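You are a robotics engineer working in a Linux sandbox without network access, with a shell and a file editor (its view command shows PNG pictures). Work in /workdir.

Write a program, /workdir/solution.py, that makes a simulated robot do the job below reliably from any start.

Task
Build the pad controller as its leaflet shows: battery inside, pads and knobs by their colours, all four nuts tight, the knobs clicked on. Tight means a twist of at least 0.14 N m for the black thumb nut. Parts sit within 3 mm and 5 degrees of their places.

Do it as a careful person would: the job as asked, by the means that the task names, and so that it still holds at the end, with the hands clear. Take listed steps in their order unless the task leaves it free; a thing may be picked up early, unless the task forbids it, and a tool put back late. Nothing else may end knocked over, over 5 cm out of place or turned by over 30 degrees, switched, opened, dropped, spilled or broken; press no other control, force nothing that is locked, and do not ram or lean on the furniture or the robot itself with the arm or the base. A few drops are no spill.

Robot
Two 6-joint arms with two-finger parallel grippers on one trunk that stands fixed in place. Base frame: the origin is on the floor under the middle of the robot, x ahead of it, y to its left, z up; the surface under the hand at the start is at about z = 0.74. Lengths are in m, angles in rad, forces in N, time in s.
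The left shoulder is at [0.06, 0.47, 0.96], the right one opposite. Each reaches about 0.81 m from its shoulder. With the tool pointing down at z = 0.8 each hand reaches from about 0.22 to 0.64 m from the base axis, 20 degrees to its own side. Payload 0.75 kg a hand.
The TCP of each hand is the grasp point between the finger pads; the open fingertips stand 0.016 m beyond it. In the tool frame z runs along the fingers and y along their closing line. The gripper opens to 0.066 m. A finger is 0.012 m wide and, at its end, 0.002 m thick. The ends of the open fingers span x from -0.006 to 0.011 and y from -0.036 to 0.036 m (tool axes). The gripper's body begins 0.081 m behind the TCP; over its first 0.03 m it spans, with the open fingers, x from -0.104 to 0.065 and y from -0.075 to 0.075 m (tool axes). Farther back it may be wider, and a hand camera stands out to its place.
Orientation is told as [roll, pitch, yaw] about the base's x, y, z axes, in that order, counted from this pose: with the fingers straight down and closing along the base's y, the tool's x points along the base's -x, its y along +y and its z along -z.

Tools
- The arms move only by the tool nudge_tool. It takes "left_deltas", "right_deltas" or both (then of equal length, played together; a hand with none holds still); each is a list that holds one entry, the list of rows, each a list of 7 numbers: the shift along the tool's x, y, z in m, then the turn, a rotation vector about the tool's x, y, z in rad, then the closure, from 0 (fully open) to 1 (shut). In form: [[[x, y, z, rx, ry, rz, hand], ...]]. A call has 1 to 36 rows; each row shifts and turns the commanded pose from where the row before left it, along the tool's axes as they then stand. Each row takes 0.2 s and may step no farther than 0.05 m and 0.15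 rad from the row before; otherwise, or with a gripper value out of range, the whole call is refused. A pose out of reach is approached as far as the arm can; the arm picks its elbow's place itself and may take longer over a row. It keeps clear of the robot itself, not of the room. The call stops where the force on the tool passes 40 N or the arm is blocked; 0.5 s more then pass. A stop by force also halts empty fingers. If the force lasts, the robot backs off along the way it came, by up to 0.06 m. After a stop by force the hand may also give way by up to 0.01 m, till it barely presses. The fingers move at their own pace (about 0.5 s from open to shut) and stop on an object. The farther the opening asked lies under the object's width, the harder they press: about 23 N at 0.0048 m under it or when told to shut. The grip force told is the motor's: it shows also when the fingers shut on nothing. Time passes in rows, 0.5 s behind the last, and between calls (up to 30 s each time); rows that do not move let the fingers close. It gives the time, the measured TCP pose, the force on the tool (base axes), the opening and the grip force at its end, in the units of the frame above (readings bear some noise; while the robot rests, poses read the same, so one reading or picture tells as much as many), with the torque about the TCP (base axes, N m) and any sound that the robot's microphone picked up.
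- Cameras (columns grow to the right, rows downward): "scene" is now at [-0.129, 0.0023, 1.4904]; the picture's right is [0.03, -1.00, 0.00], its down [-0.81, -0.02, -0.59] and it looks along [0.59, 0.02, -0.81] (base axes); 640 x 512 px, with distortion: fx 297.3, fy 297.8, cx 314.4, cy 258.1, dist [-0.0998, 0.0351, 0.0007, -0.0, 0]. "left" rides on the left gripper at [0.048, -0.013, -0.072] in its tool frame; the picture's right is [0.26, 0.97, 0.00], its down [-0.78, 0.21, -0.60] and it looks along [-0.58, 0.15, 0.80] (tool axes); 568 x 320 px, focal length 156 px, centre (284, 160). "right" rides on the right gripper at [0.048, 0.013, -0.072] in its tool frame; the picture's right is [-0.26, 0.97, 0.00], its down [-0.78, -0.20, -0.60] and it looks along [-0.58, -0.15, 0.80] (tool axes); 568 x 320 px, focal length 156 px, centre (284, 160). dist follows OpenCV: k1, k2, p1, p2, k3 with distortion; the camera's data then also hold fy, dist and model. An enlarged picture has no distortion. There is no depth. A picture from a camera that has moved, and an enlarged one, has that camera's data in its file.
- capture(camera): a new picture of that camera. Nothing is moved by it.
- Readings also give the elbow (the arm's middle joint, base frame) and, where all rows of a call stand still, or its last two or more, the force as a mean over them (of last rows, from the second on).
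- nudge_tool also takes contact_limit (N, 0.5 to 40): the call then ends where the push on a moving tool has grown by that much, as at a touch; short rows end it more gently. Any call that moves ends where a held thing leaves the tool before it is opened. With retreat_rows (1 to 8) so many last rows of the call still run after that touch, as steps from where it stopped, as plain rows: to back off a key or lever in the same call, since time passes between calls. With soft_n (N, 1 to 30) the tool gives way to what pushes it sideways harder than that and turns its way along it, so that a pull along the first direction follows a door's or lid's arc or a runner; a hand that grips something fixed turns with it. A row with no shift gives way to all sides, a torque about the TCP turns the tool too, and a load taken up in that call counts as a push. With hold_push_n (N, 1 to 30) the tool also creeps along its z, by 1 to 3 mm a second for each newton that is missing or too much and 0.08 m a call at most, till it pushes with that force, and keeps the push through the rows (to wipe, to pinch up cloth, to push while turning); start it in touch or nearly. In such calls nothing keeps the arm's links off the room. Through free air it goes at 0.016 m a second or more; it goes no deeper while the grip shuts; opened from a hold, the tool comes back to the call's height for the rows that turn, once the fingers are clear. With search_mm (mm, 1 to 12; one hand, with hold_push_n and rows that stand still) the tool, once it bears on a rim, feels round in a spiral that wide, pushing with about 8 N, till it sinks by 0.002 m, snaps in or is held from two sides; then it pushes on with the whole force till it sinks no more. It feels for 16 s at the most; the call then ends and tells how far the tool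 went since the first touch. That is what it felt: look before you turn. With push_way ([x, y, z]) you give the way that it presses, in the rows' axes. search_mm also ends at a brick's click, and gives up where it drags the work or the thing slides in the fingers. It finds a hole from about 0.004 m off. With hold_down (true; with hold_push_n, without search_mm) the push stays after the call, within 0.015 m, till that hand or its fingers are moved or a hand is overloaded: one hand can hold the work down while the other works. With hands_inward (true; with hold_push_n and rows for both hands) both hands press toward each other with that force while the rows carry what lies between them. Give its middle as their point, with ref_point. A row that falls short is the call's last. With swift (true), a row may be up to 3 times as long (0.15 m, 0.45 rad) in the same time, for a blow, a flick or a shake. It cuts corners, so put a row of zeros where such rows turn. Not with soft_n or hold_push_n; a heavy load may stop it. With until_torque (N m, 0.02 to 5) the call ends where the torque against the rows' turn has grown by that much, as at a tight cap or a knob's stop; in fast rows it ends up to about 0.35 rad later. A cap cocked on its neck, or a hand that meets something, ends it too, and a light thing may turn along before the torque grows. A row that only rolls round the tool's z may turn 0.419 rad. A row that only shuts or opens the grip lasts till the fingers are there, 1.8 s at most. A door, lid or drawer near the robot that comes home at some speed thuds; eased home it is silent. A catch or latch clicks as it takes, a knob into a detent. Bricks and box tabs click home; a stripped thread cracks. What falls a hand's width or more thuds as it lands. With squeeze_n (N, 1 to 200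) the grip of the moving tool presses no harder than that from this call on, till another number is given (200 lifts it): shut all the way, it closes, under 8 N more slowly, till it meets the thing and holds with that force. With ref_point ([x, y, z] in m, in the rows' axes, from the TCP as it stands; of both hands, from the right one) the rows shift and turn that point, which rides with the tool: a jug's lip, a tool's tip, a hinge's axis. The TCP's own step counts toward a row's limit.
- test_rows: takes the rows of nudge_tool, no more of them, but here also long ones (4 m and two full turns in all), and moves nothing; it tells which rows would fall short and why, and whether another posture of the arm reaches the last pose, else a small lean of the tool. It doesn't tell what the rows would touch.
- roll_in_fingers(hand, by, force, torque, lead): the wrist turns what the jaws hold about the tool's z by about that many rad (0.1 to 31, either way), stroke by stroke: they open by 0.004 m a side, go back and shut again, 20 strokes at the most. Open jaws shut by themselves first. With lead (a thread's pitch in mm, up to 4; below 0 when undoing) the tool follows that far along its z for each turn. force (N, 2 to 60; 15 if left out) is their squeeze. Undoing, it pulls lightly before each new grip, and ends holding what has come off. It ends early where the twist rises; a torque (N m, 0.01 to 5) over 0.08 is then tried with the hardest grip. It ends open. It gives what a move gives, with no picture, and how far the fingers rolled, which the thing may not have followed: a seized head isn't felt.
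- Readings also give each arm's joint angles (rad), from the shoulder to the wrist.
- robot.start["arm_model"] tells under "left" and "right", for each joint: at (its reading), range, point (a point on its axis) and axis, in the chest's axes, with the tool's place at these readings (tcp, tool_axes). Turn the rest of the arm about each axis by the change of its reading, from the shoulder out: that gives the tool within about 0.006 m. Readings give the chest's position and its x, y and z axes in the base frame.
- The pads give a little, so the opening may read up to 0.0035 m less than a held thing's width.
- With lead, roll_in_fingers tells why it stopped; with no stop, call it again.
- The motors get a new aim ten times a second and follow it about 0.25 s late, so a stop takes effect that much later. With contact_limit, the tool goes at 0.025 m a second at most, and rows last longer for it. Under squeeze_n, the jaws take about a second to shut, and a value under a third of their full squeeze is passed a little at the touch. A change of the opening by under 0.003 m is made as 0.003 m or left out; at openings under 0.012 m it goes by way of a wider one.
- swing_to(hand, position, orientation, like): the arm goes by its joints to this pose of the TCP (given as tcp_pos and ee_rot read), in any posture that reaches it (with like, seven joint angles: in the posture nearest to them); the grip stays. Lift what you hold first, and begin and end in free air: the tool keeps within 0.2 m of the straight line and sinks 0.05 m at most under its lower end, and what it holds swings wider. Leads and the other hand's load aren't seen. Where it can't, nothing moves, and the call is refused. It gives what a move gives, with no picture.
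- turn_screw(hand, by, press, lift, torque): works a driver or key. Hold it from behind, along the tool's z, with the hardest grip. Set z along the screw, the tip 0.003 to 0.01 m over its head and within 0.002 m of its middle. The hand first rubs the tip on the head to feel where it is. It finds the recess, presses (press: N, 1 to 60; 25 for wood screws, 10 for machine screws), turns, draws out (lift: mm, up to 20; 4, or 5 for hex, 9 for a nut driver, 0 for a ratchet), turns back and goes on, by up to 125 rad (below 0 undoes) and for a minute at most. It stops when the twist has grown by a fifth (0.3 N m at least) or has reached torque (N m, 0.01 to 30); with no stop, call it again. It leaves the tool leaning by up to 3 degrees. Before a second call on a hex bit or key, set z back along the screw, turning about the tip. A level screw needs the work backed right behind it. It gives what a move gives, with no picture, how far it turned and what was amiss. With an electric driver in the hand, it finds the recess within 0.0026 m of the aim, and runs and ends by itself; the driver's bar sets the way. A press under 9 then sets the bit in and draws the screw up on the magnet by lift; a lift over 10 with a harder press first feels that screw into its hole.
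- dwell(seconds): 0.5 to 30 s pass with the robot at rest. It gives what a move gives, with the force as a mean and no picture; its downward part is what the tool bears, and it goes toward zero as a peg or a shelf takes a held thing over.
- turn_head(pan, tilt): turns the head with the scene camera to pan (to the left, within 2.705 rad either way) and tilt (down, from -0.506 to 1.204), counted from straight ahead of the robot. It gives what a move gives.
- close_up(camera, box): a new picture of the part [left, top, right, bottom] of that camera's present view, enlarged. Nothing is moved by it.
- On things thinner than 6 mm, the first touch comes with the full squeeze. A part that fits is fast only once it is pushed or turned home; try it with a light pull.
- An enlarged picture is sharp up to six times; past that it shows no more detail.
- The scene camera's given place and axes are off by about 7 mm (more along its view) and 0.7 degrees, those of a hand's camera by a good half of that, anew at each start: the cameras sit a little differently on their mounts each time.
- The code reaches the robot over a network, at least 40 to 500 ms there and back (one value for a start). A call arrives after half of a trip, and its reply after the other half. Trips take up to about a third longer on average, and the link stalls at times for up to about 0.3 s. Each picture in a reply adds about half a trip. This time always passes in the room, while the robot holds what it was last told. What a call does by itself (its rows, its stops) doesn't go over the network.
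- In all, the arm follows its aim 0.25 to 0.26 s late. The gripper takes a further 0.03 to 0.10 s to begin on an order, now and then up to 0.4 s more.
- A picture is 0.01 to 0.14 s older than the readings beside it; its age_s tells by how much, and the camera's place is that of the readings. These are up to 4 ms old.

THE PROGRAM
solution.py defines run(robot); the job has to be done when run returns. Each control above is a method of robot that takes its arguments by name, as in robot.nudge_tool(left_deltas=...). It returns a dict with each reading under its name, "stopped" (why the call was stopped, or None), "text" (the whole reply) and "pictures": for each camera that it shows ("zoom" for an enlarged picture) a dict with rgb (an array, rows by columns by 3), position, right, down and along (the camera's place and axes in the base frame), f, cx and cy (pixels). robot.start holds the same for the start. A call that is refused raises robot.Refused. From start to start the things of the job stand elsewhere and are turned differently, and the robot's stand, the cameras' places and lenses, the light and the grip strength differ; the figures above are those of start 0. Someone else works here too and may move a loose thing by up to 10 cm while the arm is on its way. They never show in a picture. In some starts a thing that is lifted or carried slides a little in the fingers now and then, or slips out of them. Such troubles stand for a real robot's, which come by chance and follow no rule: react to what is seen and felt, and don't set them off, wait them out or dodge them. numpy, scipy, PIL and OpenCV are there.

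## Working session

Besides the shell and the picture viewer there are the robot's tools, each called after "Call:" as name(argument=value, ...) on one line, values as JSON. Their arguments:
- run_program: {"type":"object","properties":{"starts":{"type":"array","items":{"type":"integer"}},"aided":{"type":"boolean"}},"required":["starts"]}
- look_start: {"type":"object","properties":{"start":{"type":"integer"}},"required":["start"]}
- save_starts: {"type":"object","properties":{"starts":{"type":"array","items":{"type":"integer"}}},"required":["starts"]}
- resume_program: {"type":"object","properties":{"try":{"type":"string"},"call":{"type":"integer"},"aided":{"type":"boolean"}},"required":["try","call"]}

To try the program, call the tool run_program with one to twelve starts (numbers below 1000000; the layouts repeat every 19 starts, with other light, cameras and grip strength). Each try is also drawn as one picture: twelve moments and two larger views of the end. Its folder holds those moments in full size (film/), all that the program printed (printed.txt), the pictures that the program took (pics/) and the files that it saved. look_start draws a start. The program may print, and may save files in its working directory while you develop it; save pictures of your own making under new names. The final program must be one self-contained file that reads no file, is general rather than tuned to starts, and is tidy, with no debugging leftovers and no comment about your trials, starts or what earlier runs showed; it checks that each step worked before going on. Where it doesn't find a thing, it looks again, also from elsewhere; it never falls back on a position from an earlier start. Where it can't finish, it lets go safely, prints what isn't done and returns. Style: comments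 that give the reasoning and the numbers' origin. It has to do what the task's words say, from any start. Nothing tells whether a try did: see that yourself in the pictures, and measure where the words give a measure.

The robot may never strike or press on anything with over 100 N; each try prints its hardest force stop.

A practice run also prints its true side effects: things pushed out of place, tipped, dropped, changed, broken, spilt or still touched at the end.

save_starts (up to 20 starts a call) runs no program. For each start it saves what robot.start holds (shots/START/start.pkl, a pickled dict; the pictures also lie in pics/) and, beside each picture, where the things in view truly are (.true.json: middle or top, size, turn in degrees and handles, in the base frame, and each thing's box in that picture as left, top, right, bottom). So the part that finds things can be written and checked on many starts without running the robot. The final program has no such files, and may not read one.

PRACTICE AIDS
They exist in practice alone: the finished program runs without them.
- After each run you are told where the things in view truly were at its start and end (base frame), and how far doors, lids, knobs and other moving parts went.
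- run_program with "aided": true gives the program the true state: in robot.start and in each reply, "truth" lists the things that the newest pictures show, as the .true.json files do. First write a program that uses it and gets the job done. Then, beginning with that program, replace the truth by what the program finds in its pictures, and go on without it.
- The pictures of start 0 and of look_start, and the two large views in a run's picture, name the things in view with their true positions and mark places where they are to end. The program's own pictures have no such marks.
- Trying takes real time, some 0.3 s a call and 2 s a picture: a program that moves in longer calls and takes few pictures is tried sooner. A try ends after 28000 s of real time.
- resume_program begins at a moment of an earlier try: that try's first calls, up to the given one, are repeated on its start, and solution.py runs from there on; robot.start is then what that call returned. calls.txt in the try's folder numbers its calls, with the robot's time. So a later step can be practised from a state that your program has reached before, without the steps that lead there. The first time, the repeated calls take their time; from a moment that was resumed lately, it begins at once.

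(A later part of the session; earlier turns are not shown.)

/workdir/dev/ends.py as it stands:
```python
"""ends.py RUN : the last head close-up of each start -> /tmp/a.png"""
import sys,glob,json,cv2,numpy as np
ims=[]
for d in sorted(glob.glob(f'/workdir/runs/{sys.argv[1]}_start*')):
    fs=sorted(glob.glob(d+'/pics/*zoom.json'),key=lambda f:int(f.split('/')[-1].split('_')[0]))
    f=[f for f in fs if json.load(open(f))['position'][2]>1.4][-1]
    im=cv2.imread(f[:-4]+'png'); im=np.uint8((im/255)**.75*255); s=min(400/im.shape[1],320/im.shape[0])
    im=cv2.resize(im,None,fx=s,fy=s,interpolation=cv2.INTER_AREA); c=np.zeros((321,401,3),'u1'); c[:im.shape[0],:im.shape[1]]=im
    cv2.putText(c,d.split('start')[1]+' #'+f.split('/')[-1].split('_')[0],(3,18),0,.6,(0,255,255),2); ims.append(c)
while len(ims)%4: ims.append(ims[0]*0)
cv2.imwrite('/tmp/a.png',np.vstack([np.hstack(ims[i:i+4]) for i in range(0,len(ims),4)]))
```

Call:
run_program(starts=[300,301,302,303,304,305,306,307,308,309,312,313])

```text
start 300: the program ran to its end; ended at 1627 s after 1478 calls; force stops 0; side effects: none; picture: runs/048_start300/film.png
truly, at the start (base frame, m): pad controller case middle [0.494, 0.006, 0.765], turned 2.0 degrees; block battery middle [0.347, -0.094, 0.748], turned -98.0 degrees; green circuit board middle [0.517, 0.316, 0.751], turned 64.0 degrees; red drum pad middle [0.445, 0.156, 0.747], turned -168.0 degrees; yellow drum pad middle [0.321, -0.021, 0.747], turned -113.0 degrees; green drum pad middle [0.333, 0.266, 0.747], turned 44.0 degrees; blue drum pad middle [0.373, 0.203, 0.747], turned 177.0 degrees; blue drum pad middle [0.323, 0.112, 0.747], turned -66.0 degrees; red drum pad middle [0.32, 0.198, 0.747], turned -112.0 degrees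; yellow drum pad middle [0.388, 0.251, 0.747], turned -90.0 degrees; green drum pad middle [0.32, 0.05, 0.747], turned -134.0 degrees; white face plate middle [0.575, -0.285, 0.759], turned -77.0 degrees; black thumb nut middle [0.505, -0.138, 0.747], turned -96.0 degrees; black thumb nut middle [0.442, -0.104, 0.747], turned -48.0 degrees; black thumb nut middle [0.418, -0.163, 0.747], turned 65.0 degrees; black thumb nut middle [0.317, -0.273, 0.747], turned -96.0 degrees
truly, at the end (base frame, m): pad controller case middle [0.369, -0.021, 0.765], turned 96.0 degrees; block battery middle [0.37, -0.021, 0.755], turned 96.0 degrees; green circuit board middle [0.369, -0.022, 0.779], turned 96.0 degrees; red drum pad middle [0.373, -0.076, 0.777], turned 96.0 degrees; yellow drum pad middle [0.369, -0.04, 0.777], turned -174.0 degrees; green drum pad middle [0.405, 0.036, 0.777], turned -174.0 degrees; blue drum pad middle [0.362, 0.032, 0.777], turned -174.0 degrees; blue drum pad middle [0.416, -0.071, 0.777], turned 6.0 degrees; red drum pad middle [0.413, -0.035, 0.777], turned 96.0 degrees; yellow drum pad middle [0.409, 0.0, 0.777], turned 6.0 degrees; green drum pad middle [0.365, -0.004, 0.777], turned -84.0 degrees; white face plate middle [0.369, -0.021, 0.778], turned 96.0 degrees; black thumb nut middle [0.418, 0.07, 0.786], turned -157.0 degrees; black thumb nut middle [0.32, -0.113, 0.786], turned -76.0 degrees; black thumb nut middle [0.303, 0.058, 0.786], turned 71.0 degrees; black thumb nut middle [0.436, -0.101, 0.786], turned -105.0 degrees
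Trouble: the green pad is not where it was.
Trouble: the orange knob didn't click.
The pad controller is built.

start 301: the program ran to its end; ended at 1786 s after 1489 calls; force stops 0; side effects: none; picture: runs/048_start301/film.png
truly, at the start (base frame, m): pad controller case middle [0.585, 0.036, 0.765], turned -79.0 degrees; block battery middle [0.375, 0.16, 0.748], turned 118.0 degrees; green circuit board middle [0.556, 0.323, 0.768], turned 139.0 degrees; red drum pad middle [0.46, 0.159, 0.747], turned 157.0 degrees; yellow drum pad middle [0.29, 0.082, 0.747], turned 174.0 degrees; green drum pad middle [0.284, 0.345, 0.747], turned 115.0 degrees; blue drum pad middle [0.388, 0.243, 0.747], turned 141.0 degrees; blue drum pad middle [0.368, 0.093, 0.747], turned -147.0 degrees; red drum pad middle [0.283, 0.203, 0.747], turned -88.0 degrees; yellow drum pad middle [0.318, 0.271, 0.747], turned 121.0 degrees; green drum pad middle [0.458, 0.053, 0.747], turned -156.0 degrees; white face plate middle [0.599, -0.262, 0.759], turned -91.0 degrees; black thumb nut middle [0.419, -0.029, 0.747], turned -4.0 degrees; black thumb nut middle [0.486, -0.207, 0.747], turned -17.0 degrees; black thumb nut middle [0.381, -0.1, 0.747], turned 108.0 degrees; black thumb nut middle [0.409, -0.201, 0.747], turned -63.0 degrees
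truly, at the end (base frame, m): pad controller case middle [0.34, 0.006, 0.765], turned -91.0 degrees; block battery middle [0.339, 0.006, 0.756], turned -90.0 degrees; green circuit board middle [0.34, 0.006, 0.779], turned -90.0 degrees; red drum pad middle [0.298, 0.024, 0.777], turned 90.0 degrees; yellow drum pad middle [0.298, -0.012, 0.777], turned -180.0 degrees; green drum pad middle [0.342, -0.012, 0.777], turned 1.0 degrees; blue drum pad middle [0.343, -0.049, 0.777], turned 180.0 degrees; blue drum pad middle [0.298, 0.06, 0.777], turned -180.0 degrees; red drum pad middle [0.342, 0.06, 0.777], turned 0.0 degrees; yellow drum pad middle [0.342, 0.024, 0.777], turned -90.0 degrees; green drum pad middle [0.299, -0.048, 0.777], turned 180.0 degrees; white face plate middle [0.34, 0.006, 0.778], turned -91.0 degrees; black thumb nut middle [0.281, -0.08, 0.786], turned -4.0 degrees; black thumb nut middle [0.283, 0.092, 0.786], turned -19.0 degrees; black thumb nut middle [0.397, -0.081, 0.786], turned 98.0 degrees; black thumb nut middle [0.399, 0.091, 0.786], turned 7.0 degrees
Trouble: the left arm stopped in row 7 (left hand): the held thing left the tool.
Trouble: the green pad is not where it was.
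The pad controller is built.

start 302: the program ran to its end; ended at 1565 s after 1420 calls; force stops 0; side effects: none; picture: runs/048_start302/film.png
truly, at the start (base frame, m): pad controller case middle [0.553, 0.072, 0.765], turned 13.0 degrees; block battery middle [0.406, 0.092, 0.748], turned 83.0 degrees; green circuit board middle [0.496, 0.324, 0.768], turned 155.0 degrees; red drum pad middle [0.449, 0.257, 0.747], turned 150.0 degrees; yellow drum pad middle [0.323, 0.125, 0.747], turned 88.0 degrees; green drum pad middle [0.308, 0.378, 0.747], turned 75.0 degrees; blue drum pad middle [0.397, 0.313, 0.747], turned -93.0 degrees; blue drum pad middle [0.328, 0.207, 0.747], turned -139.0 degrees; red drum pad middle [0.301, 0.31, 0.747], turned -119.0 degrees; green drum pad middle [0.387, 0.173, 0.747], turned -112.0 degrees; white face plate middle [0.549, -0.239, 0.759], turned -93.0 degrees; black thumb nut middle [0.503, -0.069, 0.747], turned -69.0 degrees; black thumb nut middle [0.393, -0.052, 0.747], turned -59.0 degrees; black thumb nut middle [0.39, -0.17, 0.747], turned 123.0 degrees; black thumb nut middle [0.392, -0.246, 0.747], turned -177.0 degrees; small orange knob middle [0.308, 0.006, 0.748], turned -148.0 degrees
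truly, at the end (base frame, m): pad controller case middle [0.346, -0.031, 0.765], turned -82.0 degrees; block battery middle [0.345, -0.033, 0.755], turned -82.0 degrees; green circuit board middle [0.346, -0.031, 0.779], turned -82.0 degrees; red drum pad middle [0.302, -0.019, 0.777], turned 98.0 degrees; yellow drum pad middle [0.306, -0.054, 0.777], turned -172.0 degrees; green drum pad middle [0.35, -0.049, 0.777], turned -172.0 degrees; blue drum pad middle [0.297, 0.017, 0.777], turned -173.0 degrees; blue drum pad middle [0.355, -0.084, 0.777], turned -82.0 degrees; red drum pad middle [0.341, 0.023, 0.777], turned 7.0 degrees; yellow drum pad middle [0.346, -0.013, 0.777], turned 7.0 degrees; green drum pad middle [0.311, -0.09, 0.777], turned -82.0 degrees; white face plate middle [0.346, -0.03, 0.778], turned -82.0 degrees; black thumb nut middle [0.391, 0.062, 0.786], turned -91.0 degrees; black thumb nut middle [0.3, -0.124, 0.786], turned -34.0 degrees; black thumb nut middle [0.277, 0.046, 0.786], turned 102.0 degrees; black thumb nut middle [0.415, -0.109, 0.786], turned 169.0 degrees
The pad controller is built.

start 303: the program ran to its end; ended at 1975 s after 1419 calls; force stops 1, the hardest at 40 N; side effects: none; picture: runs/048_start303/film.png
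truly, at the start (base frame, m): pad controller case middle [0.557, -0.021, 0.765], turned -87.0 degrees; block battery middle [0.377, 0.027, 0.748], turned 166.0 degrees; green circuit board middle [0.506, 0.275, 0.768], turned 12.0 degrees; red drum pad middle [0.47, 0.141, 0.747], turned 93.0 degrees; yellow drum pad middle [0.38, 0.097, 0.747], turned 101.0 degrees; green drum pad middle [0.297, 0.308, 0.747], turned -108.0 degrees; blue drum pad middle [0.339, 0.242, 0.747], turned 30.0 degrees; blue drum pad middle [0.296, 0.162, 0.747], turned -80.0 degrees; red drum pad middle [0.29, 0.247, 0.747], turned 81.0 degrees; yellow drum pad middle [0.353, 0.336, 0.747], turned 12.0 degrees; green drum pad middle [0.439, 0.062, 0.747], turned -178.0 degrees; white face plate middle [0.553, -0.253, 0.759], turned -94.0 degrees; black thumb nut middle [0.41, -0.019, 0.747], turned 102.0 degrees; black thumb nut middle [0.397, -0.148, 0.747], turned -139.0 degrees; black thumb nut middle [0.385, -0.192, 0.747], turned -84.0 degrees; black thumb nut middle [0.377, -0.276, 0.747], turned -48.0 degrees
truly, at the end (base frame, m): pad controller case middle [0.352, 0.005, 0.765], turned -92.0 degrees; block battery middle [0.351, 0.005, 0.755], turned -92.0 degrees; green circuit board middle [0.352, 0.004, 0.779], turned -92.0 degrees; red drum pad middle [0.31, 0.024, 0.777], turned 89.0 degrees; yellow drum pad middle [0.309, -0.012, 0.777], turned 88.0 degrees; green drum pad middle [0.354, -0.013, 0.777], turned 88.0 degrees; blue drum pad middle [0.311, 0.06, 0.777], turned -2.0 degrees; blue drum pad middle [0.352, -0.049, 0.777], turned -2.0 degrees; red drum pad middle [0.356, 0.059, 0.777], turned 88.0 degrees; yellow drum pad middle [0.355, 0.022, 0.777],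 turned -2.0 degrees; green drum pad middle [0.308, -0.048, 0.777], turned 87.0 degrees; white face plate middle [0.352, 0.005, 0.778], turned -92.0 degrees; black thumb nut middle [0.413, 0.089, 0.786], turned 173.0 degrees; black thumb nut middle [0.297, 0.093, 0.786], turned 174.0 degrees; black thumb nut middle [0.291, -0.079, 0.786], turned -84.0 degrees; black thumb nut middle [0.407, -0.083, 0.786], turned -60.0 degrees
The pad controller is built.

start 304: the program ran to its end; ended at 1604 s after 1512 calls; force stops 0; side effects: none; picture: runs/048_start304/film.png
truly, at the start (base frame, m): pad controller case middle [0.54, -0.005, 0.765], turned -90.0 degrees; block battery middle [0.42, 0.005, 0.748], turned 113.0 degrees; green circuit board middle [0.477, 0.258, 0.768], turned 37.0 degrees; yellow drum pad middle [0.422, 0.118, 0.747], turned 8.0 degrees; green drum pad middle [0.318, 0.308, 0.747], turned -93.0 degrees; blue drum pad middle [0.287, 0.108, 0.747], turned -78.0 degrees; red drum pad middle [0.314, 0.25, 0.747], turned 108.0 degrees; green drum pad middle [0.35, 0.114, 0.747], turned 85.0 degrees; white face plate middle [0.574, -0.271, 0.759], turned -91.0 degrees; black thumb nut middle [0.393, -0.054, 0.747], turned 16.0 degrees; black thumb nut middle [0.381, -0.11, 0.747], turned 36.0 degrees; black thumb nut middle [0.359, -0.188, 0.747], turned -59.0 degrees; black thumb nut middle [0.457, -0.303, 0.747], turned 77.0 degrees; small orange knob middle [0.321, 0.018, 0.748], turned 103.0 degrees; small black knob middle [0.397, -0.24, 0.748], turned -150.0 degrees; small purple knob middle [0.286, -0.158, 0.748], turned 51.0 degrees
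truly, at the end (base frame, m): pad controller case middle [0.356, -0.006, 0.765], turned 178.0 degrees; green circuit board middle [0.356, -0.007, 0.779], turned 178.0 degrees; red drum pad middle [0.41, -0.011, 0.777], turned 178.0 degrees; yellow drum pad middle [0.373, -0.009, 0.777], turned -3.0 degrees; green drum pad middle [0.303, 0.038, 0.777], turned 88.0 degrees; blue drum pad middle [0.411, 0.033, 0.777], turned -3.0 degrees; blue drum pad middle [0.302, -0.007, 0.777], turned -92.0 degrees; red drum pad middle [0.375, 0.035, 0.777], turned 178.0 degrees; yellow drum pad middle [0.339, 0.037, 0.777], turned -93.0 degrees; green drum pad middle [0.337, -0.008, 0.777], turned 88.0 degrees; white face plate middle [0.356, -0.006, 0.778], turned 178.0 degrees; black thumb nut middle [0.268, -0.06, 0.786], turned -2.0 degrees; black thumb nut middle [0.444, 0.049, 0.786], turned -56.0 degrees; black thumb nut middle [0.272, 0.056, 0.786], turned -49.0 degrees; black thumb nut middle [0.44, -0.067, 0.786], turned 85.0 degrees; small orange knob middle [0.296, -0.049, 0.788], turned 100.0 degrees
The pad controller is built.

start 305: the program ran to its end; ended at 2016 s after 1517 calls; force stops 0; side effects: none; picture: runs/048_start305/film.png
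truly, at the start (base frame, m): pad controller case middle [0.589, -0.038, 0.765], turned -95.0 degrees; block battery middle [0.462, -0.118, 0.748], turned 75.0 degrees; green circuit board middle [0.435, 0.248, 0.766], turned 169.0 degrees; red drum pad middle [0.389, 0.105, 0.747], turned 132.0 degrees; yellow drum pad middle [0.298, 0.034, 0.747], turned 142.0 degrees; green drum pad middle [0.297, 0.225, 0.747], turned 1.0 degrees; blue drum pad middle [0.391, 0.201, 0.748], turned -97.0 degrees; blue drum pad middle [0.366, 0.019, 0.747], turned 122.0 degrees; red drum pad middle [0.304, 0.13, 0.747], turned -119.0 degrees; green drum pad middle [0.526, 0.11, 0.747], turned -67.0 degrees; white face plate middle [0.586, -0.281, 0.759], turned -76.0 degrees; black thumb nut middle [0.424, -0.174, 0.747], turned 117.0 degrees; black thumb nut middle [0.392, -0.245, 0.747], turned -66.0 degrees; black thumb nut middle [0.388, -0.102, 0.747], turned -35.0 degrees; black thumb nut middle [0.462, -0.274, 0.747], turned 172.0 degrees; small orange knob middle [0.284, -0.061, 0.748], turned 128.0 degrees
truly, at the end (base frame, m): pad controller case middle [0.339, -0.033, 0.765], turned -91.0 degrees; block battery middle [0.338, -0.033, 0.755], turned -91.0 degrees; green circuit board middle [0.34, -0.033, 0.779], turned -91.0 degrees; red drum pad middle [0.298, -0.014, 0.777], turned 89.0 degrees; yellow drum pad middle [0.297, -0.05, 0.777], turned -1.0 degrees; green drum pad middle [0.341, -0.05, 0.777], turned 89.0 degrees; blue drum pad middle [0.298, 0.022, 0.777], turned -91.0 degrees; blue drum pad middle [0.34, -0.087, 0.777], turned -1.0 degrees; red drum pad middle [0.342, 0.021, 0.777], turned -91.0 degrees; yellow drum pad middle [0.342, -0.015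, 0.777], turned -91.0 degrees; green drum pad middle [0.297, -0.086, 0.777], turned -91.0 degrees; white face plate middle [0.34, -0.033, 0.778], turned -91.0 degrees; black thumb nut middle [0.282, 0.054, 0.786], turned 117.0 degrees; black thumb nut middle [0.398, 0.053, 0.786], turned -146.0 degrees; black thumb nut middle [0.396, -0.119, 0.786], turned -77.0 degrees; black thumb nut middle [0.28, -0.118, 0.786], turned 170.0 degrees
The pad controller is built.

start 306: the program ran to its end; ended at 1777 s after 1410 calls; force stops 0; side effects: none; picture: runs/048_start306/film.png
truly, at the start (base frame, m): pad controller case middle [0.531, 0.023, 0.765], turned 73.0 degrees; block battery middle [0.309, 0.036, 0.748], turned -98.0 degrees; green circuit board middle [0.463, 0.356, 0.76], turned 117.0 degrees; red drum pad middle [0.404, 0.192, 0.747], turned -116.0 degrees; yellow drum pad middle [0.39, 0.032, 0.747], turned -129.0 degrees; green drum pad middle [0.288, 0.33, 0.747], turned -66.0 degrees; blue drum pad middle [0.388, 0.255, 0.747], turned -103.0 degrees; blue drum pad middle [0.317, 0.13, 0.747], turned -166.0 degrees; red drum pad middle [0.302, 0.216, 0.747], turned 90.0 degrees; yellow drum pad middle [0.376, 0.326, 0.747], turned -82.0 degrees; green drum pad middle [0.395, 0.089, 0.747], turned -109.0 degrees; white face plate middle [0.629, -0.233, 0.759], turned -98.0 degrees; black thumb nut middle [0.387, -0.122, 0.747], turned -79.0 degrees; black thumb nut middle [0.327, -0.051, 0.747], turned 159.0 degrees; black thumb nut middle [0.421, -0.23, 0.747], turned -115.0 degrees; black thumb nut middle [0.456, -0.303, 0.747], turned 37.0 degrees
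truly, at the end (base frame, m): pad controller case middle [0.369, -0.021, 0.765], turned 102.0 degrees; block battery middle [0.369, -0.022, 0.755], turned 102.0 degrees; green circuit board middle [0.368, -0.02, 0.779], turned 102.0 degrees; red drum pad middle [0.378, -0.074, 0.777], turned -77.0 degrees; yellow drum pad middle [0.37, -0.038, 0.777], turned -168.0 degrees; green drum pad middle [0.398, 0.041, 0.777], turned 12.0 degrees; blue drum pad middle [0.355, 0.032, 0.777], turned -78.0 degrees; blue drum pad middle [0.421, -0.065, 0.777], turned -78.0 degrees; red drum pad middle [0.413, -0.029, 0.777], turned -168.0 degrees; yellow drum pad middle [0.405, 0.007, 0.777], turned 12.0 degrees; green drum pad middle [0.363, -0.004, 0.777], turned -167.0 degrees; white face plate middle [0.369, -0.021, 0.778], turned 102.0 degrees; black thumb nut middle [0.294, 0.051, 0.786], turned -92.0 degrees; black thumb nut middle [0.33, -0.117, 0.786], turned 159.0 degrees; black thumb nut middle [0.407, 0.076, 0.786], turned 167.0 degrees; black thumb nut middle [0.444, -0.092, 0.786], turned 35.0 degrees
The pad controller is built.

start 307: the program ran to its end; ended at 887 s after 684 calls; force stops 0; side effects: none; picture: runs/048_start307/film.png
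truly, at the start (base frame, m): pad controller case middle [0.615, 0.136, 0.765], turned -96.0 degrees; block battery middle [0.392, 0.111, 0.748], turned 138.0 degrees; green circuit board middle [0.553, 0.393, 0.768], turned -56.0 degrees; red drum pad middle [0.374, 0.297, 0.747], turned -64.0 degrees; yellow drum pad middle [0.467, 0.144, 0.747], turned -143.0 degrees; green drum pad middle [0.445, 0.442, 0.747], turned -77.0 degrees; blue drum pad middle [0.448, 0.295, 0.747], turned -103.0 degrees; blue drum pad middle [0.387, 0.407, 0.747], turned 117.0 degrees; red drum pad middle [0.395, 0.349, 0.747], turned 33.0 degrees; green drum pad middle [0.409, 0.208, 0.747], turned -65.0 degrees; white face plate middle [0.617, -0.116, 0.759], turned -89.0 degrees; black thumb nut middle [0.489, 0.005, 0.747], turned -5.0 degrees; black thumb nut middle [0.473, 0.074, 0.747], turned 107.0 degrees; black thumb nut middle [0.434, -0.076, 0.747], turned -129.0 degrees; black thumb nut middle [0.475, -0.252, 0.747], turned -31.0 degrees; small orange knob middle [0.386, -0.029, 0.748], turned -133.0 degrees
truly, at the end (base frame, m): pad controller case middle [0.378, -0.052, 0.765], turned 90.0 degrees; block battery middle [0.378, -0.052, 0.755], turned 90.0 degrees; green circuit board middle [0.378, -0.053, 0.779], turned 89.0 degrees; red drum pad middle [0.375, -0.106, 0.777], turned 0.0 degrees; yellow drum pad middle [0.376, -0.071, 0.777], turned 89.0 degrees; green drum pad middle [0.421, 0.001, 0.777], turned 0.0 degrees; blue drum pad middle [0.42, -0.107, 0.777], turned -91.0 degrees; blue drum pad middle [0.377, 0.002, 0.777], turned 179.0 degrees; red drum pad middle [0.419, -0.071, 0.777], turned 90.0 degrees; yellow drum pad middle [0.42, -0.035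, 0.777], turned -90.0 degrees; green drum pad middle [0.376, -0.034, 0.777], turned -1.0 degrees; white face plate middle [0.618, -0.115, 0.759], turned -89.0 degrees; black thumb nut middle [0.538, -0.275, 0.747], turned -65.0 degrees; black thumb nut middle [0.339, 0.125, 0.747], turned 46.0 degrees; black thumb nut middle [0.356, -0.292, 0.747], turned 140.0 degrees; black thumb nut middle [0.475, -0.252, 0.747], turned -31.0 degrees
Trouble: no hand can get the plate to its place.
Trouble: no hand can get the plate to its place.
Trouble: no hand can get the plate to its place.
Trouble: no hand can get the plate to its place.
Trouble: no hand can get the plate to its place.
Trouble: no hand can get the plate to its place.
Trouble: no hand can get the plate to its place.
Trouble: the fingers closed to 0 mm on the plate.
Trouble: no hand can get the plate to its place.
Trouble: no hand can get the plate to its place.
Trouble: no hand can get the plate to its place.
Trouble: no hand can get the plate to its place.
Not done: plate, nut, nut, nut, nut, orange knob, black knob, purple knob, black knob, orange knob

start 308: the program ran to its end; ended at 2520 s after 1798 calls; force stops 0; side effects: none; picture: runs/048_start308/film.png
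truly, at the start (base frame, m): pad controller case middle [0.64, -0.105, 0.765], turned -90.0 degrees; block battery middle [0.508, -0.144, 0.748], turned 33.0 degrees; green circuit board middle [0.702, 0.161, 0.767], turned 98.0 degrees; red drum pad middle [0.458, -0.007, 0.747], turned -81.0 degrees; yellow drum pad middle [0.503, 0.077, 0.747], turned 22.0 degrees; green drum pad middle [0.405, 0.273, 0.747], turned 88.0 degrees; blue drum pad middle [0.474, 0.137, 0.747], turned -69.0 degrees; blue drum pad middle [0.406, 0.015, 0.747], turned -9.0 degrees; red drum pad middle [0.399, 0.129, 0.747], turned 74.0 degrees; yellow drum pad middle [0.413, 0.206, 0.747], turned 57.0 degrees; green drum pad middle [0.584, 0.074, 0.747], turned -12.0 degrees; white face plate middle [0.631, -0.352, 0.759], turned -90.0 degrees; black thumb nut middle [0.537, -0.072, 0.747], turned 5.0 degrees; black thumb nut middle [0.493, -0.211, 0.747], turned 86.0 degrees; black thumb nut middle [0.462, -0.284, 0.747], turned -149.0 degrees; black thumb nut middle [0.502, -0.338, 0.747], turned 170.0 degrees
truly, at the end (base frame, m): pad controller case middle [0.425, -0.002, 0.765], turned 93.0 degrees; block battery middle [0.426, -0.001, 0.756], turned 93.0 degrees; green circuit board middle [0.426, -0.001, 0.779], turned 93.0 degrees; red drum pad middle [0.427, -0.055, 0.777], turned -177.0 degrees; yellow drum pad middle [0.425, -0.02, 0.777], turned 3.0 degrees; green drum pad middle [0.465, 0.055, 0.777], turned -179.0 degrees; blue drum pad middle [0.471, -0.053, 0.777], turned -87.0 degrees; blue drum pad middle [0.422, 0.052, 0.777], turned 3.0 degrees; red drum pad middle [0.469, -0.017, 0.777], turned 93.0 degrees; yellow drum pad middle [0.468, 0.019, 0.777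], turned 3.0 degrees; green drum pad middle [0.423, 0.016, 0.777], turned -87.0 degrees; white face plate middle [0.426, -0.001, 0.778], turned 93.0 degrees; black thumb nut middle [0.363, 0.081, 0.786], turned 13.0 degrees; black thumb nut middle [0.479, 0.087, 0.786], turned -71.0 degrees; black thumb nut middle [0.488, -0.085, 0.786], turned -128.0 degrees; black thumb nut middle [0.372, -0.091, 0.786], turned 172.0 degrees
Trouble: the blue pad is not where it was.
Trouble: the right arm stopped in row 7 (right hand): the held thing left the tool.
Trouble: the right arm stopped in row 32 (right hand): the held thing left the tool.
Trouble: the nut is not where it was.
The pad controller is built.

start 309: the program ran to its end; ended at 597 s after 450 calls; force stops 0; side effects: none; picture: runs/048_start309/film.png
truly, at the start (base frame, m): pad controller case middle [0.565, 0.09, 0.765], turned 97.0 degrees; block battery middle [0.303, 0.082, 0.748], turned -126.0 degrees; green circuit board middle [0.343, 0.38, 0.761], turned -106.0 degrees; red drum pad middle [0.372, 0.18, 0.747], turned 108.0 degrees; yellow drum pad middle [0.306, 0.156, 0.747], turned 147.0 degrees; green drum pad middle [0.387, 0.279, 0.747], turned 129.0 degrees; blue drum pad middle [0.446, 0.215, 0.747], turned 43.0 degrees; blue drum pad middle [0.324, 0.222, 0.747], turned -169.0 degrees; red drum pad middle [0.425, 0.372, 0.747], turned -114.0 degrees; yellow drum pad middle [0.328, 0.275, 0.748], turned -146.0 degrees; green drum pad middle [0.444, 0.088, 0.747], turned 38.0 degrees; white face plate middle [0.558, -0.164, 0.759], turned -91.0 degrees; black thumb nut middle [0.42, -0.04, 0.747], turned 160.0 degrees; black thumb nut middle [0.399, 0.024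, 0.747], turned -111.0 degrees; black thumb nut middle [0.416, -0.174, 0.747], turned 51.0 degrees; black thumb nut middle [0.339, -0.232, 0.747], turned 106.0 degrees
truly, at the end (base frame, m): pad controller case middle [0.355, -0.004, 0.765], turned 100.0 degrees; block battery middle [0.355, -0.003, 0.757], turned 100.0 degrees; green circuit board middle [0.343, 0.38, 0.761], turned -106.0 degrees; red drum pad middle [0.372, 0.18, 0.747], turned 108.0 degrees; yellow drum pad middle [0.306, 0.156, 0.747], turned 147.0 degrees; green drum pad middle [0.387, 0.279, 0.747], turned 129.0 degrees; blue drum pad middle [0.446, 0.215, 0.747], turned 43.0 degrees; blue drum pad middle [0.324, 0.222, 0.747], turned -169.0 degrees; red drum pad middle [0.425, 0.372, 0.747], turned -114.0 degrees; yellow drum pad middle [0.328, 0.275, 0.748], turned -146.0 degrees; green drum pad middle [0.464, 0.284, 0.747], turned 90.0 degrees; white face plate middle [0.558, -0.164, 0.759], turned -91.0 degrees; black thumb nut middle [0.365, -0.293, 0.747], turned -139.0 degrees; black thumb nut middle [0.303, -0.292, 0.747], turned 130.0 degrees; black thumb nut middle [0.416, -0.174, 0.747], turned 51.0 degrees; black thumb nut middle [0.339, -0.232, 0.747], turned 106.0 degrees
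Trouble: the left arm stopped in row 27 (left hand): the held thing left the tool.
Trouble: no board is to be seen.
Trouble: no board is to be seen.
Not done: board, red pad, yellow pad, green pad, blue pad, blue pad, red pad, yellow pad, green pad, plate, nut, nut, nut, nut, orange knob, black knob, purple knob, black knob, orange knob

start 312: the program ran to its end; ended at 1800 s after 1505 calls; force stops 0; side effects: none; picture: runs/048_start312/film.png
truly, at the start (base frame, m): pad controller case middle [0.615, -0.068, 0.765], turned -75.0 degrees; block battery middle [0.465, -0.092, 0.748], turned 89.0 degrees; green circuit board middle [0.517, 0.274, 0.761], turned 176.0 degrees; red drum pad middle [0.485, 0.132, 0.747], turned 12.0 degrees; yellow drum pad middle [0.384, 0.0, 0.747], turned -91.0 degrees; green drum pad middle [0.372, 0.174, 0.747], turned -108.0 degrees; blue drum pad middle [0.421, 0.051, 0.747], turned -43.0 degrees; blue drum pad middle [0.332, 0.024, 0.747], turned 152.0 degrees; red drum pad middle [0.435, 0.13, 0.747], turned -66.0 degrees; yellow drum pad middle [0.542, 0.227, 0.748], turned -138.0 degrees; green drum pad middle [0.486, 0.008, 0.747], turned 178.0 degrees; white face plate middle [0.624, -0.31, 0.759], turned -79.0 degrees; black thumb nut middle [0.459, -0.15, 0.747], turned 99.0 degrees; black thumb nut middle [0.408, -0.143, 0.747], turned 99.0 degrees; black thumb nut middle [0.458, -0.201, 0.747], turned -1.0 degrees; black thumb nut middle [0.485, -0.37, 0.747], turned 67.0 degrees
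truly, at the end (base frame, m): pad controller case middle [0.399, -0.012, 0.765], turned 87.0 degrees; green circuit board middle [0.399, -0.013, 0.779], turned 87.0 degrees; red drum pad middle [0.441, -0.032, 0.777], turned -2.0 degrees; yellow drum pad middle [0.396, -0.031, 0.777], turned -93.0 degrees; green drum pad middle [0.444, 0.04, 0.777], turned -93.0 degrees; blue drum pad middle [0.4, 0.042, 0.777], turned -3.0 degrees; blue drum pad middle [0.438, -0.068, 0.777], turned -93.0 degrees; red drum pad middle [0.395, -0.066, 0.777], turned -3.0 degrees; yellow drum pad middle [0.442, 0.004, 0.777], turned 177.0 degrees; green drum pad middle [0.398, 0.006, 0.777], turned -92.0 degrees; white face plate middle [0.398, -0.012, 0.778], turned 87.0 degrees; black thumb nut middle [0.46, 0.071, 0.786], turned 57.0 degrees; black thumb nut middle [0.345, 0.077, 0.786], turned 57.0 degrees; black thumb nut middle [0.337, -0.095, 0.786], turned -20.0 degrees; black thumb nut middle [0.453, -0.101, 0.786], turned 67.0 degrees; small orange knob middle [0.357, 0.047, 0.788], turned -127.0 degrees
The pad controller is built.

start 313: the program ran to its end; ended at 1644 s after 1523 calls; force stops 0; side effects: none; picture: runs/048_start313/film.png
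truly, at the start (base frame, m): pad controller case middle [0.597, 0.053, 0.765], turned 77.0 degrees; block battery middle [0.396, 0.095, 0.748], turned 79.0 degrees; green circuit board middle [0.511, 0.376, 0.768], turned 84.0 degrees; red drum pad middle [0.381, 0.167, 0.747], turned -96.0 degrees; yellow drum pad middle [0.332, 0.115, 0.747], turned -110.0 degrees; green drum pad middle [0.333, 0.372, 0.747], turned 89.0 degrees; blue drum pad middle [0.438, 0.297, 0.747], turned -68.0 degrees; blue drum pad middle [0.418, 0.231, 0.747], turned -69.0 degrees; red drum pad middle [0.355, 0.259, 0.747], turned -108.0 degrees; green drum pad middle [0.508, 0.233, 0.747], turned -113.0 degrees; white face plate middle [0.621, -0.221, 0.759], turned -72.0 degrees; black thumb nut middle [0.463, -0.02, 0.747], turned 145.0 degrees; black thumb nut middle [0.441, 0.037, 0.747], turned 64.0 degrees; black thumb nut middle [0.39, -0.044, 0.747], turned 108.0 degrees; black thumb nut middle [0.467, -0.188, 0.747], turned -4.0 degrees; small orange knob middle [0.441, 0.126, 0.748], turned -47.0 degrees
truly, at the end (base frame, m): pad controller case middle [0.38, -0.053, 0.765], turned 90.0 degrees; green circuit board middle [0.38, -0.053, 0.779], turned 90.0 degrees; red drum pad middle [0.377, -0.107, 0.777], turned 90.0 degrees; yellow drum pad middle [0.378, -0.071, 0.777], turned -90.0 degrees; green drum pad middle [0.422, 0.001, 0.777], turned 179.0 degrees; blue drum pad middle [0.378, 0.001, 0.777], turned -90.0 degrees; blue drum pad middle [0.421, -0.107, 0.777], turned 0.0 degrees; red drum pad middle [0.422, -0.071, 0.777], turned -90.0 degrees; yellow drum pad middle [0.422, -0.035, 0.777], turned -91.0 degrees; green drum pad middle [0.377, -0.035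, 0.777], turned -90.0 degrees; white face plate middle [0.38, -0.053, 0.778], turned 90.0 degrees; black thumb nut middle [0.322, -0.138, 0.786], turned -169.0 degrees; black thumb nut middle [0.323, 0.033, 0.786], turned 1.0 degrees; black thumb nut middle [0.438, -0.139, 0.786], turned 64.0 degrees; black thumb nut middle [0.439, 0.033, 0.786], turned -46.0 degrees; small orange knob middle [0.335, 0.006, 0.788], turned -77.0 degrees
The pad controller is built.
```

```bash
cd /workdir && cp -r runs/048_start307 runs/048_start309 keep/ && python dev/ends.py 048 && cp /tmp/a.png keep/ends048.png; ls keep/048_start309/pics | wc -l; cat dev/pics.py dev/raw.py | head -60; cat dev/src/50_finding.py
```

```text
488
"""pics.py RUN list t0 t1 | pics.py RUN cols width call.. : list / montage of an untraced run's pictures"""
import sys,json,glob,cv2,numpy as np
d='/workdir/runs/'+sys.argv[1]
T={int(l.split()[0]):float(l.split()[1]) for l in open(d+'/calls.txt')}
if sys.argv[2]=='list':
    out=[]
    for f in sorted(glob.glob(d+'/pics/*zoom.json'),key=lambda f:int(f.split('/')[-1].split('_')[0])):
        n=int(f.split('/')[-1].split('_')[0])
        if float(sys.argv[3])<=T.get(n,1e9)<=float(sys.argv[4]):
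            p=json.load(open(f))['position']
            out.append(f'{n}@{T[n]:.0f}'+(' H' if p[2]>1.4 else f' {p[0]*1e3:.0f},{p[1]*1e3:.0f},{p[2]*1e3-740:.0f}'))
    print(' | '.join(out))
else:
    cols,w=int(sys.argv[2]),int(sys.argv[3]); ims=[]
    for n in sys.argv[4:]:
        im=cv2.imread(f'{d}/pics/{int(n):03d}_zoom.png'); s=min(w/im.shape[1],w*.75/im.shape[0])
        im=cv2.resize(im,None,fx=s,fy=s,interpolation=cv2.INTER_AREA); c=np.zeros((int(w*.75)+1,w+1,3),'u1'); c[:im.shape[0],:im.shape[1]]=im
        cv2.putText(c,n,(3,16),0,.55,(0,255,255),2); ims.append(c)
    while len(ims)%cols: ims.append(ims[0]*0)
    cv2.imwrite('/tmp/a.png',np.vstack([np.hstack(ims[i:i+cols]) for i in range(0,len(ims),cols)]))
import sys; sys.path.insert(0,'/workdir/dev')
from tools import *
def raw(d,n):
    p=json.load(open(f'{d}/pics/{n:03d}_zoom.json')); p['file']=f'{d}/pics/{n:03d}_zoom.png'
    return view(p,campose(p))
def ground(v,px,z):
    r=v.at[:3,:3]@np.append((np.array(px)-v.centre)/v.f,1); return v.at[:3,3]+r*(z-v.at[2,3])/r[2]


# ---------------------------------------------------------------------------------------------
# Finding parts anywhere on the bench. Pictures are flattened into a plan seen from above; colour
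# proposes places there, and the edge fit has the last word.
# ---------------------------------------------------------------------------------------------

CELL = 1.5 * MM
PLAN_CORNER, PLAN_SIZE = np.array([0.15, -0.63]), np.array([498, 840])  # all that the arms can reach
PLAN_POINTS = np.moveaxis(np.indices(PLAN_SIZE, np.float32), 0, -1) * np.float32(CELL) + np.float32(PLAN_CORNER)


def cells(points):
    index = np.rint((np.asarray(points)[..., :2] - PLAN_CORNER) / CELL).astype(int)
    index = np.clip(index, 0, PLAN_SIZE - 1)
    return index[..., 0], index[..., 1]


def paint(plan, points, value):
    """Fill the points' convex hull."""
    corners = np.rint(16 * (points[:, :2] - PLAN_CORNER) / CELL)[:, ::-1].astype(np.int32)
    cv2.fillConvexPoly(plan, cv2.convexHull(corners), float(value), shift=4)
    return plan


def relief(parts, floor):
    heights = np.zeros(PLAN_SIZE, np.float32) + np.float32(floor)
    solids = [apply(part.at, corners) for part in parts for corners in part.shape.solids]
    for corners in sorted(solids, key=lambda corners: corners[:, 2].max()):
        paint(heights, corners, corners[:, 2].max())
    return heights


def within_reach(points):
    """Beyond the arms' reach stand the leaflets, whose pictures of parts would pass for parts."""
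    return np.min([norm(points[..., :2] - at[:2]) for at in SHOULDERS.values()], 0) < 0.76


def disc(radius):
    reach = int(radius / CELL)
    return np.uint8(np.hypot(*np.mgrid[-reach:reach + 1, -reach:reach + 1]) <= radius / CELL)


def ramp(value, zero, one):
    return np.clip((value - zero) / (one - zero), 0, 1)


def hue_match(tones, colour, width):
    """0 to 1: how far tones have a colour's hue, to within `width` degrees; glare may pale it."""
    tint = tone(COLOURS[colour])[1:]
    strength = norm(tones[..., 1:]) + 1e-6
    cosine = tones[..., 1:] @ unit(tint) / strength
    return np.float32(ramp(cosine, np.cos(1.5 * width * DEG), np.cos(0.7 * width * DEG))
                      * ramp(strength / norm(tint), 0.2, 0.45))


class Part:
    def __init__(self, kind, at, support=1.0):
        self.kind, self.shape, self.at, self.support = kind, kind.shape, at, support
        self.origin = at  # where it last lay outside the case
        self.lost = False

    @property
    def middle(self):
        return apply(self.at, self.kind.middle)

    @property
    def corners(self):
        return apply(self.at, self.kind.corners)


class Plan:
    """Views from one camera pose, flattened onto the bench."""

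    def __init__(self, views):
        self.views, self.eye = views, views[0].at[:3, 3]
        rgb = np.zeros((*PLAN_SIZE, 3), np.float32)
        self.seen = np.zeros(PLAN_SIZE, bool)
        for view in views:
            pixels = view.project(np.insert(PLAN_POINTS, 2, TABLE, -1))
            inside, flat = view.contains(pixels, 1), view.sample(pixels)
            both = inside & self.seen
            gain = rgb[both].mean() / flat[both].mean() if both.sum() > 100 else 1
            rgb[inside] = gain * flat[inside]
            self.seen |= inside
        rgb[~self.seen] = np.median(rgb[self.seen][::50], 0)
        self.tones = tone(cv2.GaussianBlur(rgb, (0, 0), 0.7))
        # The bench is the commonest grey in the middle; its tint is the camera's colour cast.
        middle = (np.abs(PLAN_POINTS - [0.5, 0]) < [0.16, 0.4]).all(-1)
        self.tones -= np.median(self.tones[middle & (norm(self.tones[..., 1:]) < 0.3)][::20], 0)
        self.tones[..., 1:] += tone(COLOURS['grey'])[1:]
        self.neutral = ramp(norm(self.tones[..., 1:]), 0.35, 0.22)

    def lifted(self, point, z):
        """A point at the level z that lies on the same ray as the given one."""
        return self.eye + (point - self.eye) * (z - self.eye[2]) / (point[..., 2:] - self.eye[2])

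    def view_of(self, point):
        return min(self.views, key=lambda view: np.abs(view.project(point) / view.size - 0.5).max())

    def blot(self, parts, margin=0.0):
        """The cells that these parts hide."""
        blot = np.zeros(PLAN_SIZE, np.uint8)
        for part in parts:
            for corners in part.kind.shape.solids if part.kind is BOARD else [part.kind.corners]:
                paint(blot, self.lifted(apply(part.at, corners), TABLE), 1)
        return cv2.dilate(blot, disc(margin)) > 0

    def large_guesses(self, kind, z):
        """Likely poses of a large part whose underside is near z, by matching a rough top view."""
        def coarse(plan):
            return cv2.resize(np.float32(plan), None, fx=1 / 3, fy=1 / 3, interpolation=cv2.INTER_AREA)

        light, marks_z, bonus = self.tones[..., 0], z, 0
        if kind is CASE:
            # Seen at a slant its outline is nearly square; its four bright studs tell its turn.
            specks = cv2.morphologyEx(light, cv2.MORPH_TOPHAT, disc(7 * MM)) * self.neutral
            match = coarse(cv2.dilate(ramp(specks, 0.2, 0.9), disc(3 * MM)))
            bonus = cv2.blur(coarse(ramp(light, -0.1, -0.5) * self.neutral), (27, 27))
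            marks_z += (WALL_TOP + STUD_TOP) / 2 * MM
        elif kind is BOARD:
            # Glare can leave only a hint of its green, but the gold frames of its switches still show.
            frames = ramp(cv2.morphologyEx(self.tones[..., 2], cv2.MORPH_TOPHAT, disc(6 * MM)), 0.1, 0.25)
            match = coarse(ramp(self.tones[..., 1], -0.05, -0.13) - cv2.dilate(frames, disc(1.5 * MM)))
        else:
            match = coarse(ramp(light, 0.25, 0.55) * self.neutral)
        scale = 3 * CELL * (self.eye[2] - marks_z) / (self.eye[2] - TABLE)
        grid = np.moveaxis(np.mgrid[-36:37, -36:37], 0, -1) * scale
        yaws, scores = np.linspace(0, np.pi if kind is CASE else 2 * np.pi, 60, endpoint=False), []
        for yaw in yaws:
            local = grid @ rot_z(yaw)[:2, :2] / MM
            if kind is CASE:
                inside, outside = (norm(local[:, :, None] - STUDS) < 6).any(-1), np.zeros(1)
            else:
                beyond = (np.abs(local) - kind.size[:2] / 2 / MM).max(-1)
                windows = (np.abs(local[:, :, None] - SWITCHES).max(-1) < 14).any(-1)
                inside, outside = (beyond < 0) & ~windows, (np.abs(beyond - 8) < 6) | windows
            template = np.float32(inside / inside.sum() - outside / max(outside.sum(), 1))
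            scores.append(cv2.filter2D(match, -1, template, borderType=cv2.BORDER_CONSTANT))
        best, turn = np.max(scores, 0) + bonus, np.argmax(scores, 0)
        for _ in range(3):
            i, j = np.unravel_index(best.argmax(), best.shape)
            best[max(i - 4, 0):i + 5, max(j - 4, 0):j + 5] = 0
            x, y, _ = self.lifted(np.append(PLAN_POINTS[3 * i + 1, 3 * j + 1], TABLE), marks_z)
            for more in (0,) if kind is CASE else (0, np.pi):
                yield upright(x, y, z, yaws[turn[i, j]] + more)

    def gold_end_first(self, case_at):
        """The empty case is nearly the same both ways round; the gold in its bay tells which it is."""
        def gold(at):
            line = np.linspace([-17, 0, FLOOR_TOP], [-17, 0, FLOOR_TOP + 17], 12) * MM
            return hue_match(self.tones[cells(self.lifted(apply(at, line), TABLE))], 'gold', 25).sum()
        return max((case_at, case_at @ upright(0, 0, 0, np.pi)), key=gold)

    def spots(self, colour, ignored):
        """Bench points round which a patch of this colour, as big as a small part, stands out."""
        if colour == 'black':
            around = cv2.medianBlur(np.uint8(np.clip(128 + 60 * self.tones[..., 0], 0, 255)), 41)
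            match = ramp(self.tones[..., 0] - (around - np.float32(128)) / 60, -0.1, -0.6) * self.neutral
        else:
            match = hue_match(self.tones, colour, 12)
        match = np.float32(match * ~ignored)
        score = cv2.GaussianBlur(match, (0, 0), 4) - 0.8 * cv2.blur(match, (45, 45))
        peaks = np.argwhere((score == cv2.dilate(score, np.ones((11, 11)))) & (score > 0.25))
        for i, j in peaks[np.argsort(-score[tuple(peaks.T)])][:24]:
            window = np.s_[max(i - 24, 0):i + 25, max(j - 24, 0):j + 25]
            labels = cv2.connectedComponents(np.uint8(cv2.blur(match[window], (3, 3)) > 0.4))[1]
            own = (labels == labels[min(i, 24), min(j, 24)]) & (labels > 0)
            spot = PLAN_POINTS[i, j]
            # On a long or evenly coloured patch the peak wanders; its centre of area doesn't.
            if colour != 'black' and 0 < own.sum() * CELL ** 2 < (46 * MM) ** 2:
                spot = PLAN_POINTS[window][own].mean(0)
            yield np.append(spot, TABLE)

    def try_small(self, kind, spot, covers):
        view = self.view_of(spot)
        x, y, _ = self.lifted(spot, TABLE + kind.middle[2])
        yaws = {12: [0], 4: [0, 45], 1: range(0, 360, 60)}[kind.turns]
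        turn = 0 if kind.round else 12
        guesses = [upright(x, y, TABLE, yaw * DEG) @ pose(at=(-5.5 * MM * (kind is BATTERY), 0, 0)) for yaw in yaws]
        if kind.colour == 'black':  # under glare only its near side looks black
            guesses.append(pose(at=8 * MM * unit((spot - self.eye) * [1, 1, 0])) @ guesses[0])
        best = max((fit(view, kind.shape, guess, spread([2.5, 2.5, 0.2], [0.2, 0.2, turn]), covers, 500, 1)
                    for guess in guesses), key=lambda found: found.support)
        return Part(kind, best.at, best.support)

    def small_parts(self, kinds, large_parts):
        ignored = self.blot(large_parts, 2 * MM) | ~self.seen | ~within_reach(PLAN_POINTS)
        covers = [(part.kind.shape, part.at, MM) for part in large_parts]
        spots = {colour: list(self.spots(colour, ignored)) for colour in {kind.colour for kind in kinds}}
        tried = [self.try_small(kind, spot, covers) for kind in set(kinds) for spot in spots[kind.colour]]
        found = []
        for part in sorted(tried, key=lambda part: -part.support):
            if part.support > 0.72 and all(norm(part.middle - other.middle) > 13 * MM for other in found):
                found.append(part)
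        return found

    def bare(self, parts):
        """The cells of the kit's own bench that are seen to be empty."""
        soft = cv2.GaussianBlur(self.tones, (0, 0), 0.8)
        edges = norm(cv2.morphologyEx(soft, cv2.MORPH_GRADIENT, np.ones((3, 3)))) > 0.17
        grey = (norm(self.tones[..., 1:] - tone(COLOURS['grey'])[1:]) < 0.15) & (self.tones[..., 0] > -0.6)
        # Opening the area stops it from leaking through a gap in an edge.
        even = cv2.morphologyEx(np.uint8(grey & self.seen & ~edges & ~self.blot(parts)), cv2.MORPH_OPEN, disc(4 * MM))
        labels = cv2.connectedComponents(even, connectivity=4)[1]
        beside = labels[self.blot(parts, 20 * MM)]
        return labels == np.bincount(beside[beside > 0], minlength=2)[1:].argmax() + 1
```

View /workdir/runs/048_start309/film.png

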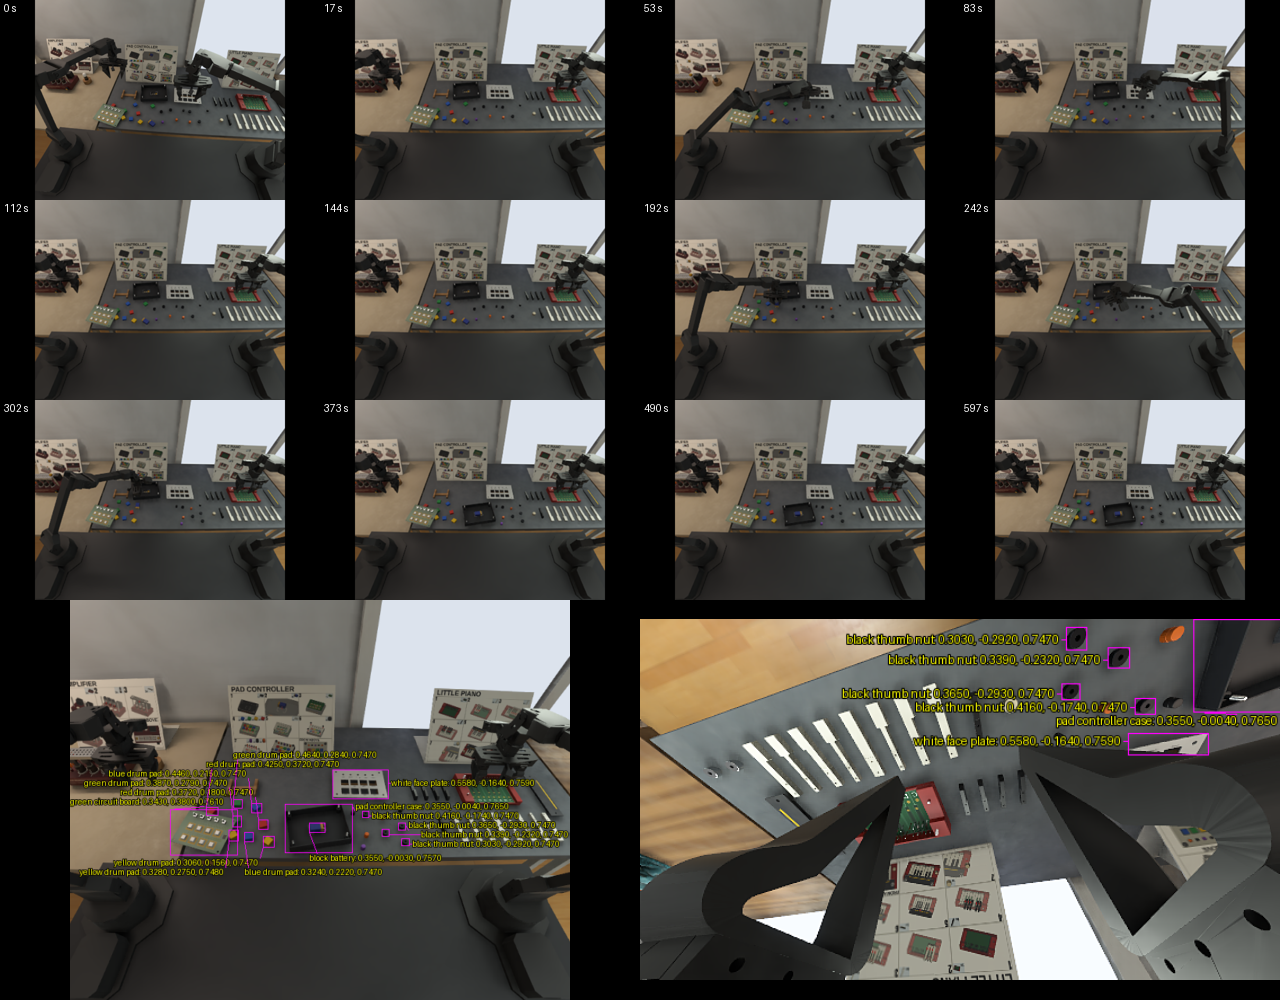

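```bash
cd /workdir && python dev/pics.py 048_start309 list 0 20; python dev/pics.py 048_start309 list 365 500 | cut -c1-900
```

```text
6@7 H | 7@8 H | 8@8 H | 9@9 H | 10@10 H | 11@10 H | 12@11 H | 13@12 H | 14@12 H | 15@12 H | 17@14 H | 18@17 H | 19@18 H
246@373 249,81,143 | 248@374 H | 249@374 H | 250@378 H | 251@384 H | 252@384 H | 253@386 H | 254@386 H | 255@386 H | 256@392 H | 257@397 H | 259@399 H | 261@402 478,153,125 | 270@415 481,151,106 | 275@417 H | 276@418 H | 277@418 H | 278@419 H | 279@419 H | 280@420 H | 281@420 H | 282@422 H | 284@426 H | 285@430 H | 286@430 H | 287@431 H | 289@432 325,12,149 | 291@433 326,9,154 | 292@437 326,9,154 | 296@442 355,-79,121 | 309@456 H | 310@460 H | 311@460 H | 312@464 H | 313@464 H | 314@465 H | 315@466 H | 317@467 H | 318@467 H | 319@470 H | 320@470 H | 321@472 H | 323@474 309,-118,323 | 325@475 H | 326@475 H | 327@476 H | 328@478 H | 329@478 H | 330@481 H | 332@482 304,130,321 | 335@483 H | 336@484 H | 337@487 H | 338@487 H | 339@490 H | 340@491 H | 342@492 454,-147,321 | 344@493 H | 345@494 H | 346@497 H | 347@497 H
```

```bash
cd /workdir && python dev/pics.py 048_start309 list 500 600 | cut -c1-700; python dev/pics.py 048_start309 2 700 6 13 332 14
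```

```text
348@500 H | 349@501 H | 351@502 450,158,320 | 353@504 H | 355@505 H | 356@505 H | 357@505 H | 358@506 H | 359@506 H | 361@507 300,-323,321 | 363@508 H | 364@509 H | 365@509 H | 366@512 H | 367@516 H | 368@516 H | 370@520 298,335,320 | 372@521 H | 373@522 H | 374@523 H | 375@523 H | 376@527 H | 377@527 H | 379@532 505,-318,325 | 382@533 H | 383@534 H | 384@534 H | 385@538 H | 386@538 H | 387@542 H | 389@543 498,330,324 | 391@544 H | 392@545 H | 393@545 H | 394@549 H | 395@549 H | 396@553 H | 397@554 H | 398@554 H | 399@554 H | 400@555 H | 401@555 H | 402@556 H | 403@558 H | 404@558 H | 405@561 H | 406@561 H | 407@562 H | 408@562 H | 410@563 307,-118,323 | 413@566 H | 414@569 H | 415@569 H | 4
```

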